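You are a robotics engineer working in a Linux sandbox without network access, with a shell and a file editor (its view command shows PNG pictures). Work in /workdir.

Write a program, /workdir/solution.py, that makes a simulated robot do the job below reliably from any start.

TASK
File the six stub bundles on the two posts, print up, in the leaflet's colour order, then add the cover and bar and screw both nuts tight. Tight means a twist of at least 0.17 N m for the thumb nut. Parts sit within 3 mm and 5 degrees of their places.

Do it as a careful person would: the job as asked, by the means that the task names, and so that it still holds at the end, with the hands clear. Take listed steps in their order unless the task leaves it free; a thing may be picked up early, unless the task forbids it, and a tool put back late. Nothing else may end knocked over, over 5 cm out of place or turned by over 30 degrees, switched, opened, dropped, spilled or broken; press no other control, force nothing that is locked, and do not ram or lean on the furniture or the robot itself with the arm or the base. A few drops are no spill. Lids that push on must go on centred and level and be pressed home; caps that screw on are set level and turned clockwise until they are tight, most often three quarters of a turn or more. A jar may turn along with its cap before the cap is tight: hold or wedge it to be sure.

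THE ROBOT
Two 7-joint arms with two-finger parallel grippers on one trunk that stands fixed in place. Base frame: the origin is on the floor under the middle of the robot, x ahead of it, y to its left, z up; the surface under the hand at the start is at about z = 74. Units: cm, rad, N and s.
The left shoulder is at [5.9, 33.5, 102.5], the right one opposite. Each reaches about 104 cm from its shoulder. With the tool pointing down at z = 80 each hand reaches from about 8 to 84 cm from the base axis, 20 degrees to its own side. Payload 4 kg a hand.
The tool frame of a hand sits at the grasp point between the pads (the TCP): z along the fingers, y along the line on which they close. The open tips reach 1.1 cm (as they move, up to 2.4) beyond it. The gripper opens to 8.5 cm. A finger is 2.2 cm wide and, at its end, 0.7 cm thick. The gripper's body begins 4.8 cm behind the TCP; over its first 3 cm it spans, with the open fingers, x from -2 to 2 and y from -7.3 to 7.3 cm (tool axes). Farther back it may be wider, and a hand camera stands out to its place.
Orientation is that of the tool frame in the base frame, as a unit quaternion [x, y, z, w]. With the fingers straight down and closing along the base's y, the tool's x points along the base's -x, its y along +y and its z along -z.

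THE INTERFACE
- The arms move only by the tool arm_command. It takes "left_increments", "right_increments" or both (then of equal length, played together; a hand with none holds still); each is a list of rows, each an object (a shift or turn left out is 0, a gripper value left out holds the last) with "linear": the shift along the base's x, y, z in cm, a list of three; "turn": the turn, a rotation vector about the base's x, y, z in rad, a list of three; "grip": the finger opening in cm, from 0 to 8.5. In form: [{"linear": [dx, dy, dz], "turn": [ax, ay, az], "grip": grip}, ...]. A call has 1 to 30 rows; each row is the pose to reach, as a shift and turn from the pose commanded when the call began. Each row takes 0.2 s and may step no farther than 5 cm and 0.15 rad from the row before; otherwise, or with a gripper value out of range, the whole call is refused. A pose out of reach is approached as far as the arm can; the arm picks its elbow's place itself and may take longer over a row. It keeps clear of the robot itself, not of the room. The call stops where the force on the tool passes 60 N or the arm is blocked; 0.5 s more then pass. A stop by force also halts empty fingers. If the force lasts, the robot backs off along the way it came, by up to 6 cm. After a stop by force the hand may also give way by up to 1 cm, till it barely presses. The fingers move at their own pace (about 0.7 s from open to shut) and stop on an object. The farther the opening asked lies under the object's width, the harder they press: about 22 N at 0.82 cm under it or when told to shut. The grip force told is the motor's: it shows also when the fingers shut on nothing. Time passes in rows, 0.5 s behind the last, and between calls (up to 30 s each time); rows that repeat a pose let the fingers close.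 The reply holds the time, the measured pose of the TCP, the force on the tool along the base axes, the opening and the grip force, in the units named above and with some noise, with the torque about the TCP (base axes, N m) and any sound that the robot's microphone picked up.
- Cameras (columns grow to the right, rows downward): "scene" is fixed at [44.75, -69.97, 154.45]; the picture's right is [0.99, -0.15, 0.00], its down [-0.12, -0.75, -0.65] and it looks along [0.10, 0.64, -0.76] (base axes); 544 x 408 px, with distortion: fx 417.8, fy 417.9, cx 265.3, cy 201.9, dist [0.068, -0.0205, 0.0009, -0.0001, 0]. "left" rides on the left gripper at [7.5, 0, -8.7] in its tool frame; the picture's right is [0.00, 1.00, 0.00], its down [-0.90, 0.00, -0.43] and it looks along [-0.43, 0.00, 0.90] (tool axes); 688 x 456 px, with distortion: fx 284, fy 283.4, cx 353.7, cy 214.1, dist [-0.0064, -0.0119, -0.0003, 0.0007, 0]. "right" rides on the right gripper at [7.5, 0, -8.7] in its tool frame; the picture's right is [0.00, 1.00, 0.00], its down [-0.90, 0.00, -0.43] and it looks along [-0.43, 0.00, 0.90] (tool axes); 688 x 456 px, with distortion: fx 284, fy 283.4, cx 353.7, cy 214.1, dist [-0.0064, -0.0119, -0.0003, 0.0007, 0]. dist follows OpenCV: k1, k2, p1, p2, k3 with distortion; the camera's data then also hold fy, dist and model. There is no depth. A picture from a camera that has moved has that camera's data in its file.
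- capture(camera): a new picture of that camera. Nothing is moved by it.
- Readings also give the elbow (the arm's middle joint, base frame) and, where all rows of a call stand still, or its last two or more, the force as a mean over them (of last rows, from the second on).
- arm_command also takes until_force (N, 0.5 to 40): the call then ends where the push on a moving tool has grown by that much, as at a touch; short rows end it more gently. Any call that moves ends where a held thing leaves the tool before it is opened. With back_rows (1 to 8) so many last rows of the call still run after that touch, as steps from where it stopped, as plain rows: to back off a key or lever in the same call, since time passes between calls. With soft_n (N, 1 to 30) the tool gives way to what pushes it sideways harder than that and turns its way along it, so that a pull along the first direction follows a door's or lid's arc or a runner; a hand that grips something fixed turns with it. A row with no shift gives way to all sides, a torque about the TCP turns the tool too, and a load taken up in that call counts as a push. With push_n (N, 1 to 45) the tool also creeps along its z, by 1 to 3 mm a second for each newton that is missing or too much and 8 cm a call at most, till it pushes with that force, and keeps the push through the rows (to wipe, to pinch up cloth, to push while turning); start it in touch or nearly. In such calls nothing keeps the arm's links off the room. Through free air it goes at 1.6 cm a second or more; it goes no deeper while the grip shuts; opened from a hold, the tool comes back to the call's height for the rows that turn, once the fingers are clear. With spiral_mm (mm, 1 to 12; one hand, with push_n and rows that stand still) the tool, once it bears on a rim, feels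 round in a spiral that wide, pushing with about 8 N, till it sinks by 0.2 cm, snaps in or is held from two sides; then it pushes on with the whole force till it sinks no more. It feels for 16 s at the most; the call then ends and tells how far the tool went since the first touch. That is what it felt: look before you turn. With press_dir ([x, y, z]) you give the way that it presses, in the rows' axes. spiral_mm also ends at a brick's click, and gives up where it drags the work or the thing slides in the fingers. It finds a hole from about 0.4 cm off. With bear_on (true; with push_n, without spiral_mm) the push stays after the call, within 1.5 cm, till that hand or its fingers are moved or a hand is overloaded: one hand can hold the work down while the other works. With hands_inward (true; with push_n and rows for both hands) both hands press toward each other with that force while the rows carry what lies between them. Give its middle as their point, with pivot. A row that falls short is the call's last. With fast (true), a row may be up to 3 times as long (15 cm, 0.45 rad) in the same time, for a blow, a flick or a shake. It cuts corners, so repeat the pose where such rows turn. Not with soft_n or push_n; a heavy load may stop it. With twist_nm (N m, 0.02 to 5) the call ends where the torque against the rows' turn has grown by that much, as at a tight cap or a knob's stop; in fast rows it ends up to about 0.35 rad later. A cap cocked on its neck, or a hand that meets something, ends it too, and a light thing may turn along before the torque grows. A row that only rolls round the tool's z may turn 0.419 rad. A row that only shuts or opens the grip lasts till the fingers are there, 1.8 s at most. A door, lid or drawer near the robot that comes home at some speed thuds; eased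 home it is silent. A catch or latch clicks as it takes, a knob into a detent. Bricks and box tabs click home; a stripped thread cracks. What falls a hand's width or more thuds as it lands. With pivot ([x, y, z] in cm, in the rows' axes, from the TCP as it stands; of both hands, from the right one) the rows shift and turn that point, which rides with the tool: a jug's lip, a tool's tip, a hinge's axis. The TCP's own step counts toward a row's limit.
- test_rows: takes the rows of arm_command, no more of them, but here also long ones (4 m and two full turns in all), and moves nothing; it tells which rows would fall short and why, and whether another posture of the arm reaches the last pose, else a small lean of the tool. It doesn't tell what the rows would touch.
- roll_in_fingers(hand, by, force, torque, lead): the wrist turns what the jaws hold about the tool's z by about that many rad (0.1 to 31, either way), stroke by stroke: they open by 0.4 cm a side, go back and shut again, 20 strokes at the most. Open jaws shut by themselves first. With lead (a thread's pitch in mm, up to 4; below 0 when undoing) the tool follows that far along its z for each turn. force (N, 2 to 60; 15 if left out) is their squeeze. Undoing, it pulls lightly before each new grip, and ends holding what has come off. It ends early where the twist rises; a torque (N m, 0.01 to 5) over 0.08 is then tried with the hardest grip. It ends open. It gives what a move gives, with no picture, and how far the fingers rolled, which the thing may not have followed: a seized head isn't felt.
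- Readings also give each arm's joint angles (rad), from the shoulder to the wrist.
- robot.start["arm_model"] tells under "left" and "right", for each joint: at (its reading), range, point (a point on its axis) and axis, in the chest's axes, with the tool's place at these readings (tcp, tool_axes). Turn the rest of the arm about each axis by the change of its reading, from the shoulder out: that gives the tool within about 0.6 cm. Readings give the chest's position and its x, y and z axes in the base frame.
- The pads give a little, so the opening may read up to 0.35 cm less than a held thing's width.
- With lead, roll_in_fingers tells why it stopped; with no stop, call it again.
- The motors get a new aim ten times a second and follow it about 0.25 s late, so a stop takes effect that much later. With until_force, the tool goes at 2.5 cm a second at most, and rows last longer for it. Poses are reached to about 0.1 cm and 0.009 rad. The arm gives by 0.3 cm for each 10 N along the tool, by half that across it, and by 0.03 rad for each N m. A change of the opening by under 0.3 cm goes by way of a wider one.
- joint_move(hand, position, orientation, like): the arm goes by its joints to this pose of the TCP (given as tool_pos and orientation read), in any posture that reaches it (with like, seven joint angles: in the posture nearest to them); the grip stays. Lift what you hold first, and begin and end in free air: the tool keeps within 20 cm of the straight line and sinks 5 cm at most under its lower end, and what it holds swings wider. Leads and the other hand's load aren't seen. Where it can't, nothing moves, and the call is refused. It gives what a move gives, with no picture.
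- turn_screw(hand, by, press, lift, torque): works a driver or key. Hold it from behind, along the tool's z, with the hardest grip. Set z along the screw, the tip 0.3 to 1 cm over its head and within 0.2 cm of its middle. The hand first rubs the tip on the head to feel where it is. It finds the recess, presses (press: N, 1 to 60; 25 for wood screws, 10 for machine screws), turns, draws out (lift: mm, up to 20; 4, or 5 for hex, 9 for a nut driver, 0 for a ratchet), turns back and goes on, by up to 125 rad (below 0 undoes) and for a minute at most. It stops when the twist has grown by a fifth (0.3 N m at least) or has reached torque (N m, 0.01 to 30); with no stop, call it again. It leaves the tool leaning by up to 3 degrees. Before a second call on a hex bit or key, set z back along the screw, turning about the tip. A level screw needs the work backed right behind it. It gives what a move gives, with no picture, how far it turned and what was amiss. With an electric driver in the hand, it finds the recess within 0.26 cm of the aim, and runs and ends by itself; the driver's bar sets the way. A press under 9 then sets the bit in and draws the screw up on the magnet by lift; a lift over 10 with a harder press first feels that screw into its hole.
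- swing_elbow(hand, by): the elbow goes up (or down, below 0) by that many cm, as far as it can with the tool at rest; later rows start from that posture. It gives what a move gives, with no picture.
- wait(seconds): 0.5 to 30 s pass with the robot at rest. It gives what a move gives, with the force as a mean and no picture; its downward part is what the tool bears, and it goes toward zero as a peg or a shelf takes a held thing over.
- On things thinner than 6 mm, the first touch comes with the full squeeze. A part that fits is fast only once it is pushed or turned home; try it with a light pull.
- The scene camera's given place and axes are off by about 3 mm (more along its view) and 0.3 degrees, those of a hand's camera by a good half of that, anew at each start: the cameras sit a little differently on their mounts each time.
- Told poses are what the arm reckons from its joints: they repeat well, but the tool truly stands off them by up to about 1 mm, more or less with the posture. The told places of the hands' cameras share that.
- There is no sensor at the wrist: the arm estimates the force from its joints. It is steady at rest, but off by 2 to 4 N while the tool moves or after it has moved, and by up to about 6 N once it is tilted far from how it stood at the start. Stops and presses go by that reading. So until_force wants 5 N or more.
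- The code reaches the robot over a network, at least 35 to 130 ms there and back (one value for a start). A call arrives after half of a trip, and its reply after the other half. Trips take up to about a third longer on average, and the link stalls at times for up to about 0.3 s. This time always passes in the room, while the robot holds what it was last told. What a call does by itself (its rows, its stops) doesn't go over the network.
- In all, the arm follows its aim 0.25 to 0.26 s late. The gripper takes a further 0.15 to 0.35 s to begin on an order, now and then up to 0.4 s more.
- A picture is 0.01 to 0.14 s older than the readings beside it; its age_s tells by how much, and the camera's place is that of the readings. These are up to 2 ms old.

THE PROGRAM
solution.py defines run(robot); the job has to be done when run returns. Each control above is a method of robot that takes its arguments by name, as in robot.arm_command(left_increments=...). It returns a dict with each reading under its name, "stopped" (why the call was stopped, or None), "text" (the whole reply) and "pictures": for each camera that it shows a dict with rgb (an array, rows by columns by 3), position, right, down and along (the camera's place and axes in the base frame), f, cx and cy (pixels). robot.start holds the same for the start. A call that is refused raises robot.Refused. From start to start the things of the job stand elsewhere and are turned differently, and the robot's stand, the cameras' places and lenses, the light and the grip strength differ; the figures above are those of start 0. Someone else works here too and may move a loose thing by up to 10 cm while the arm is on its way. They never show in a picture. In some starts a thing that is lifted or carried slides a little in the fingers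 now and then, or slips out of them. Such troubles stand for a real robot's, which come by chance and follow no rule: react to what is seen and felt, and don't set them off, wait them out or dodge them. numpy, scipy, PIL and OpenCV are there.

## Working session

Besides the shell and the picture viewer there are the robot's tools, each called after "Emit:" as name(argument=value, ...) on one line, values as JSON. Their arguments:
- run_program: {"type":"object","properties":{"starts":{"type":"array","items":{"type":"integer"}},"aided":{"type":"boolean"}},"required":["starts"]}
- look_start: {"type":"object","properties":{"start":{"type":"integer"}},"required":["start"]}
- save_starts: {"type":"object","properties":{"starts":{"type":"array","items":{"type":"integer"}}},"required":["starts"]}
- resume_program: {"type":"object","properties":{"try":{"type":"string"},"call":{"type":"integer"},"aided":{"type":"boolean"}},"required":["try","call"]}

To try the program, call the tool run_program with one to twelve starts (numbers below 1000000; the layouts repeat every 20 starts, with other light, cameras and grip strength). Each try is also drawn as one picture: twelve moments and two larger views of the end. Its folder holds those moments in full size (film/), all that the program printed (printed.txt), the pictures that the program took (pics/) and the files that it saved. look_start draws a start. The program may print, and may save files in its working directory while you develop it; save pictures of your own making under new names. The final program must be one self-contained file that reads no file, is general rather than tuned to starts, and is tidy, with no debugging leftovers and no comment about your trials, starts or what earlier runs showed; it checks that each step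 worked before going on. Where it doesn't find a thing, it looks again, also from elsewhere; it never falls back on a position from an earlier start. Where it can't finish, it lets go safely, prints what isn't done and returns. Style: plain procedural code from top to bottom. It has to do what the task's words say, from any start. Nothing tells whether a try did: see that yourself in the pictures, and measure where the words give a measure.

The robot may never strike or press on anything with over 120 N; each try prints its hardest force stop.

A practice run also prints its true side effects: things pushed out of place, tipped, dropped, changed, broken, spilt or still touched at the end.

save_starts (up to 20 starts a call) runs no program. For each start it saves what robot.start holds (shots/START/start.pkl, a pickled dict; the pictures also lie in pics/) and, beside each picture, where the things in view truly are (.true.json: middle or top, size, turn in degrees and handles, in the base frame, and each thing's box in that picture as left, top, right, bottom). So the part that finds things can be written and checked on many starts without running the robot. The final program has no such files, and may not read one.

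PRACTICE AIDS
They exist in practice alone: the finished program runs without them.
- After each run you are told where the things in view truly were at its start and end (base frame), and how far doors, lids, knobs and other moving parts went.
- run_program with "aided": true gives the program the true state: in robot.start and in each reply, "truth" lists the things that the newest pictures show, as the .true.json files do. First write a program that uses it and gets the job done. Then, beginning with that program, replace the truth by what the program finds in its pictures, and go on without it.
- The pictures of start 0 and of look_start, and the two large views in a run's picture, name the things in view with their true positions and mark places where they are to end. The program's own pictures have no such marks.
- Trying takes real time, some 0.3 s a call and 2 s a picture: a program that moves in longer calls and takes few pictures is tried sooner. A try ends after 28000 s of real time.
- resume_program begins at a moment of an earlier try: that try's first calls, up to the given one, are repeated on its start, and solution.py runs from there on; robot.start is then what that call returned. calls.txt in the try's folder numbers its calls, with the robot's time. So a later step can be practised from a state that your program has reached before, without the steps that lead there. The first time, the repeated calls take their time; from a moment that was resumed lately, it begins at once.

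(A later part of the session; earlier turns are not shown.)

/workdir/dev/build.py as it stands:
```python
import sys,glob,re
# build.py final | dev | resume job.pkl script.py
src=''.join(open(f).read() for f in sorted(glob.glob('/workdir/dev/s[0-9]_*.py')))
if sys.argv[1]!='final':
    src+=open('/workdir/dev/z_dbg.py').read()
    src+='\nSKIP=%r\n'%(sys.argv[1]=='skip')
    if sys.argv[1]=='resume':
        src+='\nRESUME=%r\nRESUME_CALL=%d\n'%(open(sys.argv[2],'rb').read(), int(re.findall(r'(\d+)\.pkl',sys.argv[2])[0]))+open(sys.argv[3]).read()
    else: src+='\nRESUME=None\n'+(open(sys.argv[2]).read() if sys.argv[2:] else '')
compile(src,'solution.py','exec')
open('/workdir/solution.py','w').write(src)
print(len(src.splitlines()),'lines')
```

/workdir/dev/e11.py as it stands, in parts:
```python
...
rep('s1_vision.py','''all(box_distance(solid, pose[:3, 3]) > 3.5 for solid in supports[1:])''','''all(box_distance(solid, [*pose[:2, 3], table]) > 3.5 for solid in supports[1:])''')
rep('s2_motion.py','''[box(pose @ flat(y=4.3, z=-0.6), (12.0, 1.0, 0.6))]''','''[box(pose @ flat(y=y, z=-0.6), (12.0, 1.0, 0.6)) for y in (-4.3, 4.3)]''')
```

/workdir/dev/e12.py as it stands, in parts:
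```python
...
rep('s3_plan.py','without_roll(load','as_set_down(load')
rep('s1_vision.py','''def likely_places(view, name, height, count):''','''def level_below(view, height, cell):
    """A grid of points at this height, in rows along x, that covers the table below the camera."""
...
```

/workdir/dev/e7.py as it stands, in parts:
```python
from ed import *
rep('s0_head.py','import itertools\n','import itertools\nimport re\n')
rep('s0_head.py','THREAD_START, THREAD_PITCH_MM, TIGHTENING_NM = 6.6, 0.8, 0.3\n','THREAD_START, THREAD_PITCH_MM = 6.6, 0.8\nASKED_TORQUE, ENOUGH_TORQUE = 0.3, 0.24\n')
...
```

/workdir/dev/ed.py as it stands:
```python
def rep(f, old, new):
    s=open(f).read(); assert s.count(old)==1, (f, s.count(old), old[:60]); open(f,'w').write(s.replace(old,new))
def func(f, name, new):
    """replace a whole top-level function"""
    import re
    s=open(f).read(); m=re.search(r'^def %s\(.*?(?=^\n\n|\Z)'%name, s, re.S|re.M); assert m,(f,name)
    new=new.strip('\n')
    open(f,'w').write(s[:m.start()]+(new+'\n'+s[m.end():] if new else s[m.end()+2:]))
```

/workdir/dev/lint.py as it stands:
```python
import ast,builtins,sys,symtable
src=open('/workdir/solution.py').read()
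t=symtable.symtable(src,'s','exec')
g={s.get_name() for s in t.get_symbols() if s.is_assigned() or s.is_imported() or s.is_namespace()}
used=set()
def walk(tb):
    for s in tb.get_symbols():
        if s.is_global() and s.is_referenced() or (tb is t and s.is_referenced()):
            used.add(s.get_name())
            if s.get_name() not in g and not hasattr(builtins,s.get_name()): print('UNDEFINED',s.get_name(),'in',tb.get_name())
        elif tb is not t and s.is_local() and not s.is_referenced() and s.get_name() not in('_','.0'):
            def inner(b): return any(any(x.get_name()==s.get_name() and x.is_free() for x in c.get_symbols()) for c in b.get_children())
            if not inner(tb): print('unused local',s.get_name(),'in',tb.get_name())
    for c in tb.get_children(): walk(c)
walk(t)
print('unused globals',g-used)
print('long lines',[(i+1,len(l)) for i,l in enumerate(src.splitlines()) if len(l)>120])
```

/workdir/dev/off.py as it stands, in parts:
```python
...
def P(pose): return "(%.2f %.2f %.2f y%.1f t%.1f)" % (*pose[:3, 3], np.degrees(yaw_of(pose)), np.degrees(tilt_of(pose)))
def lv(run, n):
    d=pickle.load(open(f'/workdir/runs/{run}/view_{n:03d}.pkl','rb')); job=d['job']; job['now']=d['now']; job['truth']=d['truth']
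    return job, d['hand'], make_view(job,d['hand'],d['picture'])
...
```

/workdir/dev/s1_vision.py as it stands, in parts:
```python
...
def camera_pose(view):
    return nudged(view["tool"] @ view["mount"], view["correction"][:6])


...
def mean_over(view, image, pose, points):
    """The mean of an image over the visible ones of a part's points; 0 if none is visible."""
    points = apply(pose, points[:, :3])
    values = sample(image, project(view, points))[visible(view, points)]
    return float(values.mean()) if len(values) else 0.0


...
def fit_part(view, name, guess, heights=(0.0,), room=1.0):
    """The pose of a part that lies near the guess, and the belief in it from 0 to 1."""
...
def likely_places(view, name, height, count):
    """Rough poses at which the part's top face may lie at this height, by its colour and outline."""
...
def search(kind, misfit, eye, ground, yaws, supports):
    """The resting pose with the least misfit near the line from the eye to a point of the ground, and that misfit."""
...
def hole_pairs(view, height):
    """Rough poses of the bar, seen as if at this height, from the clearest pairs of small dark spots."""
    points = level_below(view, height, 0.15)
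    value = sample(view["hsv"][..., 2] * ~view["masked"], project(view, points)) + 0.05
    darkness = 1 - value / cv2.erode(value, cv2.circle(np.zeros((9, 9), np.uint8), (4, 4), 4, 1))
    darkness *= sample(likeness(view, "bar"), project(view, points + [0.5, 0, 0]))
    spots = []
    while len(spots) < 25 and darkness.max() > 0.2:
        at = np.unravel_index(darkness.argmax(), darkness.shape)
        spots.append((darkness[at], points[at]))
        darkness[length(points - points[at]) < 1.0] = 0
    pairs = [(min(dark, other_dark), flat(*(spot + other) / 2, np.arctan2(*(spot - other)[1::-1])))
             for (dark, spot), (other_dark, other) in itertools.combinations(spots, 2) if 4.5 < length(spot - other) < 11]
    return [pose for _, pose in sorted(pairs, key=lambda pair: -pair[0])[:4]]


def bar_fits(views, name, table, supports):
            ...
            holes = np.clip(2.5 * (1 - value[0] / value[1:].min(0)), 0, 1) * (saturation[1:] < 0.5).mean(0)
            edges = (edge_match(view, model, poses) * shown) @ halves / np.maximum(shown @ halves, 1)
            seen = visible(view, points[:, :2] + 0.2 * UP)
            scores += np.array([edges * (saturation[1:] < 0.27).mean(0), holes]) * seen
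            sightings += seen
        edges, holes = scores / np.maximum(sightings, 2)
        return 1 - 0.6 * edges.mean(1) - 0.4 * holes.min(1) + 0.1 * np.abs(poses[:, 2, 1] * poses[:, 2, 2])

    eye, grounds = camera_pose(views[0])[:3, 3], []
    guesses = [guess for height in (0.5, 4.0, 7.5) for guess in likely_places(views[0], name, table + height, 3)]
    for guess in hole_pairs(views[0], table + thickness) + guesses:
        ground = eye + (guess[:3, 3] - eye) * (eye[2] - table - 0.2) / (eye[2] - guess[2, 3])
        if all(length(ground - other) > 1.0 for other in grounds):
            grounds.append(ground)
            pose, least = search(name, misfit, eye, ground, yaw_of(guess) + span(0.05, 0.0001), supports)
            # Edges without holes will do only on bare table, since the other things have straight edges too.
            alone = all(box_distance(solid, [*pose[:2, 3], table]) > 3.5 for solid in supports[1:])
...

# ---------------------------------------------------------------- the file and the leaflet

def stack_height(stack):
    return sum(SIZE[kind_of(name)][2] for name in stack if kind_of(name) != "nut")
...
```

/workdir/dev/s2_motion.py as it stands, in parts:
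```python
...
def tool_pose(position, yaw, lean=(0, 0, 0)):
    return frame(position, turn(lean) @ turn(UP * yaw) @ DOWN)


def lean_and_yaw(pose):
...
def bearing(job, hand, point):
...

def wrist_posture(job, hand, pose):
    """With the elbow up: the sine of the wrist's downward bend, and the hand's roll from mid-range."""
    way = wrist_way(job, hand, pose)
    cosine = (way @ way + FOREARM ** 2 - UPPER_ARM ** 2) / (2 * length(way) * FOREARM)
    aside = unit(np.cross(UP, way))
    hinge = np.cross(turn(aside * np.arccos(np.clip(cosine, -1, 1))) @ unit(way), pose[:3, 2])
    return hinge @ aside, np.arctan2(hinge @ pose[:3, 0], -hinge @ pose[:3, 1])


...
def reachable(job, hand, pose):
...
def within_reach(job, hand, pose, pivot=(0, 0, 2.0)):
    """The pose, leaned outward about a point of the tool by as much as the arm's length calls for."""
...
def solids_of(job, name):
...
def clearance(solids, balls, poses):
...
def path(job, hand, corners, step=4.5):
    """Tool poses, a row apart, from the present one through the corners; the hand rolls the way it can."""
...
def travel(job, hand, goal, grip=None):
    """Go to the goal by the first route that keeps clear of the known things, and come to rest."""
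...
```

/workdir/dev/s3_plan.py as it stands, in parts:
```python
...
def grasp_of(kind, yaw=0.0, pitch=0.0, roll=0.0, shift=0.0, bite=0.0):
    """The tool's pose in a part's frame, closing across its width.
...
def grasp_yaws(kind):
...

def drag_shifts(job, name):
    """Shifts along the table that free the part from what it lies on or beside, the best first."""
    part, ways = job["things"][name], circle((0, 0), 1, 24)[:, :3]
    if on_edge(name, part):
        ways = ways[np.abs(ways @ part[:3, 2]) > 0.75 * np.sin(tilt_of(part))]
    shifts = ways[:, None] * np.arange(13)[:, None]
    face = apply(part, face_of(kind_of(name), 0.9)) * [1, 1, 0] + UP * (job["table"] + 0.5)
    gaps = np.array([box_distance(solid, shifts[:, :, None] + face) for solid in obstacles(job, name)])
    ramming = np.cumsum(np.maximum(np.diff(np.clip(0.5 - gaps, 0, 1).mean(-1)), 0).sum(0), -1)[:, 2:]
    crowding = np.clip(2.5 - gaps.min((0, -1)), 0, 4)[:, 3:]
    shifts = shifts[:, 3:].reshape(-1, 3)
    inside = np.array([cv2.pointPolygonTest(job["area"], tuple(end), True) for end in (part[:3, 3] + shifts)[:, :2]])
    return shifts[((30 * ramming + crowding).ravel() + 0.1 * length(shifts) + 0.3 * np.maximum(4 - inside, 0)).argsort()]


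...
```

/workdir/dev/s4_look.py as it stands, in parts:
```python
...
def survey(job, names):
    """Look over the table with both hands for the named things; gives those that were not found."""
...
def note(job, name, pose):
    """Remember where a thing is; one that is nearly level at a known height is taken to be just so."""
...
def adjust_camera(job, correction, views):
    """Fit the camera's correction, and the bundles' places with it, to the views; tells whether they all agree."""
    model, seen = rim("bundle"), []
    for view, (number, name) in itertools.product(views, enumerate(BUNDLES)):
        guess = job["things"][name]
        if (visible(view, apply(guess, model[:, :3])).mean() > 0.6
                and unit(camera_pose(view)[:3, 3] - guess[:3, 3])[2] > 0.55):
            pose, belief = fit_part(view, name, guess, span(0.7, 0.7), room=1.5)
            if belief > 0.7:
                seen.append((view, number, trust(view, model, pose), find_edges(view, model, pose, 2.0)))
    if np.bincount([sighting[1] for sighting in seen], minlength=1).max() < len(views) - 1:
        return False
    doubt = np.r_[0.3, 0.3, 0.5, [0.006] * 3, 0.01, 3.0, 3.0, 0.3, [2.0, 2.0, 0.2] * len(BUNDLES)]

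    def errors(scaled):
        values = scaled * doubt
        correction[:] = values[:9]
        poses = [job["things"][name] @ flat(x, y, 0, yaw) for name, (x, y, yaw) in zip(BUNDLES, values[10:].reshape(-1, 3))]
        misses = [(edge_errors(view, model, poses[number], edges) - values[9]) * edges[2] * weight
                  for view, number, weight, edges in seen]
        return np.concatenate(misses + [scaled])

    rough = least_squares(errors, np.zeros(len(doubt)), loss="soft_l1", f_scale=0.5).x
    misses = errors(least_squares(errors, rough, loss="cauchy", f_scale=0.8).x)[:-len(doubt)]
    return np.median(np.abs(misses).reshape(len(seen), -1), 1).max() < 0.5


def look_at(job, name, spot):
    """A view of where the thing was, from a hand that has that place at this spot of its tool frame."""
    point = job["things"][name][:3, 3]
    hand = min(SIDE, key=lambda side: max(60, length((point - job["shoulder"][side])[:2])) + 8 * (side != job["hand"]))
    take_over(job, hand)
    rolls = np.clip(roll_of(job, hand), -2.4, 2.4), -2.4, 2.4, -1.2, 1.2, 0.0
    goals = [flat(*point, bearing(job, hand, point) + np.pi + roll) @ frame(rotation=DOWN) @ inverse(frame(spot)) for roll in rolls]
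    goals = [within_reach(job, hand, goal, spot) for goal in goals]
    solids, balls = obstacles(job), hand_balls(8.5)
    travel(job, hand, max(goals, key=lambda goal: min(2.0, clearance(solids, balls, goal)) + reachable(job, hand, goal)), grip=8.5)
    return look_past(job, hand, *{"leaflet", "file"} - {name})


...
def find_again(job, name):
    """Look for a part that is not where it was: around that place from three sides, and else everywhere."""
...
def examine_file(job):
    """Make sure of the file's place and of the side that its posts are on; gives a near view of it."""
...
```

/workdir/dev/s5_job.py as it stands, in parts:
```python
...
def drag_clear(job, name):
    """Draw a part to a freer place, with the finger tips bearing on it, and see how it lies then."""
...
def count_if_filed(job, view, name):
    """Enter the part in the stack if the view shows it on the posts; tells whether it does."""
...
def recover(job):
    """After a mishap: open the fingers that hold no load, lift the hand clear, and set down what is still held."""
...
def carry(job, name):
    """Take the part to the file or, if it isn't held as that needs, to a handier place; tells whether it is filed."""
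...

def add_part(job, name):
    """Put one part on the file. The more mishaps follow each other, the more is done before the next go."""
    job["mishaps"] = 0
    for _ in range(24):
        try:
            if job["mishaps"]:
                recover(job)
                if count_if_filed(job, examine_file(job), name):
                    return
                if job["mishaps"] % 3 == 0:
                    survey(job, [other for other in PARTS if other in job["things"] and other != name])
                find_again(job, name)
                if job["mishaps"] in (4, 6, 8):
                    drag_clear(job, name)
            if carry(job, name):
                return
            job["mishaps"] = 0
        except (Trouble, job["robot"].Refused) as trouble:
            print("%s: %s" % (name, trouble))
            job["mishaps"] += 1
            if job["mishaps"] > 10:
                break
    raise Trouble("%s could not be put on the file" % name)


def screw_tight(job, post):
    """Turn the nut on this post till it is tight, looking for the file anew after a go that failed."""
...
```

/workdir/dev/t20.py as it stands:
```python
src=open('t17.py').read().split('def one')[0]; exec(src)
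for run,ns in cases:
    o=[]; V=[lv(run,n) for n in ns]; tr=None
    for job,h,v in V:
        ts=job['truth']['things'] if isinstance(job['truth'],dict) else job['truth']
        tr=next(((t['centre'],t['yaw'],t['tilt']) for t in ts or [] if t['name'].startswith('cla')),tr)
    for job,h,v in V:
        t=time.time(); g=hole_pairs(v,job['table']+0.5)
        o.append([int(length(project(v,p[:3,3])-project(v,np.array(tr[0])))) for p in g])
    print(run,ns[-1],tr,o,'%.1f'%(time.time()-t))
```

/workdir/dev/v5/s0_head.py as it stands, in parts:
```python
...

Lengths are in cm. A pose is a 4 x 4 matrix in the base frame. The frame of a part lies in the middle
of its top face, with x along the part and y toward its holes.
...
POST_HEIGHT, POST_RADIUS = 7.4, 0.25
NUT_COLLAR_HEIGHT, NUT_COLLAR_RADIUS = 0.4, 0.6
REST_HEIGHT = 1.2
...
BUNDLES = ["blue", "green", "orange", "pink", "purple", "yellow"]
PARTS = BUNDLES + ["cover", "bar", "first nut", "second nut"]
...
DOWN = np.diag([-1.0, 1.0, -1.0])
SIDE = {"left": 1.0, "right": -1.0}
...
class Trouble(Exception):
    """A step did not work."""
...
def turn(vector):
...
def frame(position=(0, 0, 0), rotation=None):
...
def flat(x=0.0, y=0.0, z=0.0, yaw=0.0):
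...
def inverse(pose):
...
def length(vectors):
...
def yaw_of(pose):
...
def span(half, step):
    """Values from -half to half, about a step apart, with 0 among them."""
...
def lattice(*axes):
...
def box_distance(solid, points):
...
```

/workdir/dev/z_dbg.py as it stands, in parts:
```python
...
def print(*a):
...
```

```bash
cd /workdir/dev; cat > e13.py <<'EOF'
from ed import *
s=open('s1_vision.py').read(); a=s.index('    eye, grounds = camera_pose(views[0])'); b=s.index('\n\n# ---------------------------------------------------------------- the file and')
s=s[:a]+'''    eye = camera_pose(views[0])[:3, 3]
    for guess in hole_pairs(views[0], table + thickness) + likely_places(views[0], name, table + thickness, 4):
        pose, least = search(name, misfit, eye, guess[:3, 3], yaw_of(guess) + span(0.05, 0.0001), supports)
        # Edges without holes will do only on bare table, since the other things have straight edges too.
        alone = all(box_distance(solid, [*pose[:2, 3], table]) > 3.5 for solid in supports[1:])
        if least < 0.4 or (alone and pose[2, 3] < table + 2.5):
            yield pose, least
'''+s[b:]
open('s1_vision.py','w').write(s)
EOF
python e13.py; time OMP_NUM_THREADS=1 python t17.py
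```

```text
010_start100 448 true ([38.7, 10.6, 74.2], -161.0, 0) | good 0.08 bad 0.55 | (38.69 10.66 74.20 y19.3 t2.8) 15s
010_start101 258 true ([61.9, 7.9, 74.2], -90.0, 0) | good 0.11 bad 0.68 | (61.91 7.95 74.33 y90.0 t4.1) 15s
010_start103 401 true ([35.8, 21.7, 74.2], 6.0, 0) | good 0.24 bad 0.41 | (35.85 21.70 74.21 y5.8 t1.3) 18s
010_start107 364 true ([71.7, -3.3, 74.2], -74.0, 0) | good 0.02 bad 9.00 | (71.69 -3.41 74.37 y105.3 t1.6) 16s
010_start115 202 true ([80.5, 20.0, 75.4], -103.0, 0) | good 0.10 bad 9.00 | (80.44 19.99 75.77 y77.5 t3.3) 18s
010_start116 378 true ([49.5, -15.0, 81.3], -125.0, 180) | good 0.08 bad 0.81 | (49.49 -15.02 81.34 y54.7 t1.2) 14s
010_start116 384 true ([49.5, -15.0, 81.3], -125.0, 180) | good 0.08 bad 0.67 | (49.47 -15.01 81.43 y54.9 t5.7) 15s
010_start117 462 true ([78.2, 36.5, 75.2], -72.0, 10) | good 0.05 bad 0.84 | (78.17 36.65 75.34 y108.2 t10.5) 16s
011_start128 216 true ([62.0, 8.0, 74.2], -121.0, 0) | good 0.17 bad 0.70 | (62.06 8.02 74.32 y59.0 t0.9) 12s
011_start133 508 true ([58.3, 0.3, 75.6], -119.0, 0) | good 0.27 bad 0.75 | (58.23 0.25 75.81 y60.9 t2.6) 15s
011_start133 514 true ([58.3, 0.3, 75.6], -119.0, 0) | good 9.00 bad 0.90 | False 10s
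011_start133 520 true ([58.3, 0.3, 75.6], -119.0, 0) | good 9.00 bad 0.70 | False 10s
012_start133 508 true ([58.3, 0.3, 75.6], -119.0, 0) | good 0.27 bad 0.83 | (58.26 0.28 75.75 y-119.6 t2.2) 12s
012_start133 514 true ([58.3, 0.3, 75.6], -119.0, 0) | good 9.00 bad 0.72 | False 10s
012_start133 551 true ([58.3, 0.3, 75.6], -119.0, 0) | good 0.30 bad 0.67 | (58.15 0.33 75.87 y-118.0 t3.1) 14s
012_start133 571 true ([49.3, -1.2, 74.8], -41.0, 90) | good 0.44 bad 0.48 | (49.35 -0.54 76.03 y-41.2 t79.5) 10s
012_start133 577 true ([49.3, -1.2, 74.8], -41.0, 90) | good 0.56 bad 9.00 | (49.21 -1.12 74.80 y139.3 t83.8) 12s
012_start133 587 true ([49.4, 1.8, 74.8], -41.0, 90) | good 0.54 bad 9.00 | (49.14 1.97 74.86 y139.9 t86.9) 12s
012_start133 597 true ([49.7, 2.3, 74.2], -41.0, 180) | good 0.25 bad 0.82 | (49.68 2.22 74.46 y139.3 t1.8) 12s
009_start0 161 true ([56.8, 4.3, 74.8], -93.0, 90) | good 9.00 bad 9.00 | (57.03 4.25 73.84 y86.9 t0.4) 7s
009_start16 160 true ([57.0, -6.1, 74.2], -24.0, 180) | good 0.15 bad 9.00 | (56.88 -5.90 74.11 y-25.1 t1.8) 7s
009_start7 167 true ([59.0, 7.4, 74.5], -174.0, 165) | good 0.08 bad 9.00 | (58.90 7.32 74.39 y5.6 t9.5) 7s
009_start13 214 true ([71.4, 10.3, 75.5], -110.0, 13) | good 0.02 bad 0.52 | (71.24 10.30 75.54 y70.0 t12.8) 9s
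009_start19 159 true ([60.9, 3.8, 76.4], -89.0, 23) | good 0.09 bad 0.54 | (60.98 3.65 76.48 y90.7 t23.5) 8s
real	4m8.987s
user	8m7.455s
sys	0m0.938s
```

```bash
cd /workdir/dev; python build.py final; python lint.py | grep -v "unused local"; awk 'length>120 {print FILENAME": "$0}' s?_*.py
```

```text
1743 lines
unused globals {'NUT_COLLAR_RADIUS', 'run'}
long lines [(372, 126), (539, 122), (901, 126), (1062, 121), (1085, 129), (1238, 122), (1242, 122), (1268, 124), (1284, 132), (1287, 131), (1469, 131), (1595, 121)]
s1_vision.py:         value, label = value * saturation, mean_over(view, saturation < 0.3, pose, lattice(span(3.4, 0.4), [-1.9, -0.4], [0]))
s1_vision.py:              for (dark, spot), (other_dark, other) in itertools.combinations(spots, 2) if 4.5 < length(spot - other) < 11]
s3_plan.py:     tips = frame((shift - 0.8 * np.clip(pitch / 0.3, -1, 1), 0, 1.1 * abs(np.sin(pitch)) - depth), turn([0, pitch, 0]) @ DOWN)
s3_plan.py:     return shifts[((30 * ramming + crowding).ravel() + 0.1 * length(shifts) + 0.3 * np.maximum(4 - inside, 0)).argsort()]
s3_plan.py:                 options.append((0.2 * abs(along) + astride + 3 * length(lean_and_yaw(pose)[0]) - 3 * min(room, 0.8), hand, pose))
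s4_look.py:         middle = sorted((job["things"][name][:3, 3] for name in BUNDLES), key=lambda point: length(point - handy))[choice]
s4_look.py:             travel(job, hand, within_reach(job, hand, flat(*middle, ahead + sense * roll) @ frame(place, DOWN)), grip=8.5)
s4_look.py:         poses = [job["things"][name] @ flat(x, y, 0, yaw) for name, (x, y, yaw) in zip(BUNDLES, values[10:].reshape(-1, 3))]
s4_look.py:     goals = [flat(*point, bearing(job, hand, point) + np.pi + roll) @ frame(rotation=DOWN) @ inverse(frame(spot)) for roll in rolls]
s4_look.py:     travel(job, hand, max(goals, key=lambda goal: min(2.0, clearance(solids, balls, goal)) + reachable(job, hand, goal)), grip=8.5)
s5_job.py:     grasp = max((turned @ grasp_of(kind, yaw, shift=shift, bite=bite) for yaw in grasp_yaws(kind)), key=lambda pose: pose[axis, 0])
s5_job.py:     hand = min(SIDE, key=lambda side: max(70, length((point - job["shoulder"][side])[:2])) + 0.5 * (side != job["hand"]))
```

```bash
cd /workdir/dev; cat > e14.py <<'EOF'
from ed import *
rep('s0_head.py','NUT_COLLAR_HEIGHT, NUT_COLLAR_RADIUS = 0.4, 0.6','NUT_COLLAR_HEIGHT = 0.4')
rep('s0_head.py','''Lengths are in cm. A pose''','''The hands' cameras read the leaflet and find the parts by fitting their outlines to the pictures. Each part
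is measured in the fingers, lowered onto the posts by feel, and looked at before the next one is fetched.
A part that is lost or moved on the way is searched for and taken anew.

Lengths are in cm. A pose''')
rep('s1_vision.py','''        value, label = value * saturation, mean_over(view, saturation < 0.3, pose, lattice(span(3.4, 0.4), [-1.9, -0.4], [0]))
''','''        value = value * saturation
        label = mean_over(view, saturation < 0.3, pose, lattice(span(3.4, 0.4), [-1.9, -0.4], [0]))
''')
rep('s1_vision.py','''    spots = []
    while len(spots) < 25 and darkness.max() > 0.2:
        at = np.unravel_index(darkness.argmax(), darkness.shape)
        spots.append((darkness[at], points[at]))
        darkness[length(points - points[at]) < 1.0] = 0
    pairs = [(min(dark, other_dark), flat(*(spot + other) / 2, np.arctan2(*(spot - other)[1::-1])))
             for (dark, spot), (other_dark, other) in itertools.combinations(spots, 2) if 4.5 < length(spot - other) < 11]
    return [pose for _, pose in sorted(pairs, key=lambda pair: -pair[0])[:4]]
''','''    spots, pairs = [], []
    while len(spots) < 25 and darkness.max() > 0.2:
        spot = points[np.unravel_index(darkness.argmax(), darkness.shape)]
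        pairs += [((spot + other) / 2, other - spot) for other in spots if 4.5 < length(other - spot) < 11]
        spots.append(spot)
        darkness[length(points - spot) < 1.0] = 0
    return [flat(*middle, np.arctan2(way[1], way[0])) for middle, way in pairs[:4]]
''')
rep('s3_plan.py','''    tips = frame((shift - 0.8 * np.clip(pitch / 0.3, -1, 1), 0, 1.1 * abs(np.sin(pitch)) - depth), turn([0, pitch, 0]) @ DOWN)
''','''    along, height = shift - 0.8 * np.clip(pitch / 0.3, -1, 1), 1.1 * abs(np.sin(pitch)) - depth
    tips = frame((along, 0, height), turn([0, pitch, 0]) @ DOWN)
''')
rep('s3_plan.py','''    return shifts[((30 * ramming + crowding).ravel() + 0.1 * length(shifts) + 0.3 * np.maximum(4 - inside, 0)).argsort()]
''','''    costs = (30 * ramming + crowding).ravel() + 0.1 * length(shifts) + 0.3 * np.maximum(4 - inside, 0)
    return shifts[costs.argsort()]
''')
rep('s3_plan.py','''                options.append((0.2 * abs(along) + astride + 3 * length(lean_and_yaw(pose)[0]) - 3 * min(room, 0.8), hand, pose))
''','''                cost = 0.2 * abs(along) + astride + 3 * length(lean_and_yaw(pose)[0]) - 3 * min(room, 0.8)
                options.append((cost, hand, pose))
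''')
rep('s3_plan.py','\n\n\n\ndef drag_shifts','\n\n\ndef drag_shifts')
rep('s4_look.py','''        middle = sorted((job["things"][name][:3, 3] for name in BUNDLES), key=lambda point: length(point - handy))[choice]
''','''        middles = np.array([job["things"][name][:3, 3] for name in BUNDLES])
        middle = middles[length(middles - handy).argsort()[choice]]
''')
rep('s4_look.py','''            travel(job, hand, within_reach(job, hand, flat(*middle, ahead + sense * roll) @ frame(place, DOWN)), grip=8.5)
''','''            goal = flat(*middle, ahead + sense * roll) @ frame(place, DOWN)
            travel(job, hand, within_reach(job, hand, goal), grip=8.5)
''')
rep('s4_look.py','''        poses = [job["things"][name] @ flat(x, y, 0, yaw) for name, (x, y, yaw) in zip(BUNDLES, values[10:].reshape(-1, 3))]
''','''        poses = [job["things"][name] @ flat(x, y, 0, yaw)
                 for name, (x, y, yaw) in zip(BUNDLES, values[10:].reshape(-1, 3))]
''')
rep('s4_look.py','''    doubt = np.r_[0.3, 0.3, 0.5,''','''    # The unknowns: the camera's shift, turn, zoom and centre, the bias of edges, and each bundle's place.
    doubt = np.r_[0.3, 0.3, 0.5,''')
rep('s4_look.py','''    hand = min(SIDE, key=lambda side: max(60, length((point - job["shoulder"][side])[:2])) + 8 * (side != job["hand"]))
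''','''    hand = min(SIDE, key=lambda side: max(60, stretch(job, side, point)) + 8 * (side != job["hand"]))
''')
rep('s5_job.py','''max(70, length((point - job["shoulder"][side])[:2]))''','''max(70, stretch(job, side, point))''')
rep('s2_motion.py','''def wrist_posture(''','''def stretch(job, hand, point):
    return length((point - job["shoulder"][hand])[:2])


def wrist_posture(''')
rep('s4_look.py','''    goals = [flat(*point, bearing(job, hand, point) + np.pi + roll) @ frame(rotation=DOWN) @ inverse(frame(spot)) for roll in rolls]
''','''    goals = [tool_pose(point, bearing(job, hand, point) + np.pi + roll) @ inverse(frame(spot)) for roll in rolls]
''')
rep('s4_look.py','''    travel(job, hand, max(goals, key=lambda goal: min(2.0, clearance(solids, balls, goal)) + reachable(job, hand, goal)), grip=8.5)
''','''    best = max(goals, key=lambda goal: min(2.0, clearance(solids, balls, goal)) + reachable(job, hand, goal))
    travel(job, hand, best, grip=8.5)
''')
rep('s5_job.py','''    grasp = max((turned @ grasp_of(kind, yaw, shift=shift, bite=bite) for yaw in grasp_yaws(kind)), key=lambda pose: pose[axis, 0])
''','''    grasps = [turned @ grasp_of(kind, yaw, shift=shift, bite=bite) for yaw in grasp_yaws(kind)]
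    grasp = max(grasps, key=lambda pose: pose[axis, 0])
''')
func('s5_job.py','add_part','''
def add_part(job, name):
    """Put one part on the file. The more often it can't even be lifted, the more is done before the next go."""
    job["mishaps"] = misses = 0
    for _ in range(24):
        try:
            if job["mishaps"]:
                recover(job)
                if count_if_filed(job, examine_file(job), name):
                    return
                if misses in (2, 6):
                    survey(job, [other for other in PARTS if other in job["things"] and other != name])
                find_again(job, name)
                if misses in (3, 5, 7):
                    drag_clear(job, name)
            if carry(job, name):
                return
            job["mishaps"] = misses = 0
        except (Trouble, job["robot"].Refused) as trouble:
            print("%s: %s" % (name, trouble))
            job["mishaps"] += 1
            misses = 0 if job["load"] else misses + 1
            if misses > 10:
                break
    raise Trouble("%s could not be put on the file" % name)
''')
EOF
python e14.py; python build.py final; python lint.py | grep -v "unused local"; python t20.py | head -12
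cat > t21.py <<'EOF'
exec(open('off.py').read())
import re
for run in ('011_start120','011_start122'):
    d='../runs/'+run; T=open(d+'/log.txt').read()
    ns=[int(n)+1 for n in re.findall(r'\. (\d+) calibrate>travel',T) if os.path.exists(d+'/view_%03d.pkl'%(int(n)+1))]
    for g in (ns[:5],ns[5:]):
        vs=[lv(run,n) for n in g]; job,h,_=vs[0]
        for b in BUNDLES: note(job,b,job['things'][b])
        for v in vs: v[2]['correction']=job['correction'][h]; v[2]['solids']=solids_of(job,'leaflet')+solids_of(job,'file')
        t=time.time(); print(run,h,adjust_camera(job,job['correction'][h],[v[2] for v in vs]), job['correction'][h]*[1,1,1,57.3,57.3,57.3,100,1,1], time.time()-t)
    if run.endswith('120'):
        c=job['correction'][h].copy(); j2,h,v=lv(run,67); v['correction']=c; print(P(fit_part(v,'blue',j2['things']['blue'])[0]))
EOF
python t21.py
```

```text
1760 lines
unused globals {'run'}
long lines []
010_start100 448 ([38.7, 10.6, 74.2], -161.0, 0) [[1], [1], [1, 83]] 0.0
010_start101 258 ([61.9, 7.9, 74.2], -90.0, 0) [[0], [2], [2]] 0.0
010_start103 401 ([35.8, 21.7, 74.2], 6.0, 0) [[0, 134, 75, 53], [1, 228, 24, 233], [2, 50, 22, 80]] 0.1
010_start107 364 ([71.7, -3.3, 74.2], -74.0, 0) [[0, 145, 142], [0, 181], [4, 74, 61, 36]] 0.1
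010_start115 202 ([80.5, 20.0, 75.4], -103.0, 0) [[0, 7, 8, 0], [3, 5], [1, 13, 6, 14]] 0.1
010_start116 378 ([49.5, -15.0, 81.3], -125.0, 180) [[0], [2], [2, 17, 68, 38]] 0.1
010_start116 384 ([49.5, -15.0, 81.3], -125.0, 180) [[1], [1], [1, 15, 16, 33]] 0.1
010_start117 462 ([78.2, 36.5, 75.2], -72.0, 10) [[2, 9, 17, 8], [1, 99, 18, 76], [3]] 0.0
011_start128 216 ([62.0, 8.0, 74.2], -121.0, 0) [[0], [3], [2]] 0.0
011_start133 508 ([58.3, 0.3, 75.6], -119.0, 0) [[1, 17], [13], [2, 9, 39, 45]] 0.1
011_start133 514 ([58.3, 0.3, 75.6], -119.0, 0) [[], [], []] 0.0
011_start133 520 ([58.3, 0.3, 75.6], -119.0, 0) [[], [], []] 0.0
011_start120 left True [-0.08  0.13  0.11 -0.14  0.15 -0.03  0.21  0.08  0.86] 0.7559232711791992
011_start120 right True [-0.01  0.09 -0.78  0.12 -0.04  0.03 -0.37 -0.93 -1.24] 0.557462215423584
(63.95 -23.92 74.92 y60.4 t0.1)
011_start122 left True [ 0.21  0.01  0.03 -0.09 -0.01  0.   -0.33 -0.87 -0.96] 0.566626787185669
011_start122 right True [ 0.05  0.08 -0.06  0.02  0.18  0.01 -0.05 -0.61 -0.6 ] 0.6804649829864502
```

```bash
cd /workdir/dev; mkdir -p v6; cp s?_*.py v6/; sed 's/^DROP_LAYOUTS = .*/DROP_LAYOUTS = range(20)/' x3.py > x5.py; python build.py skip x5.py; df -h /workdir | tail -1
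```

```text
1936 lines
/dev/vda        252G  6.2G   75G   8% /
```

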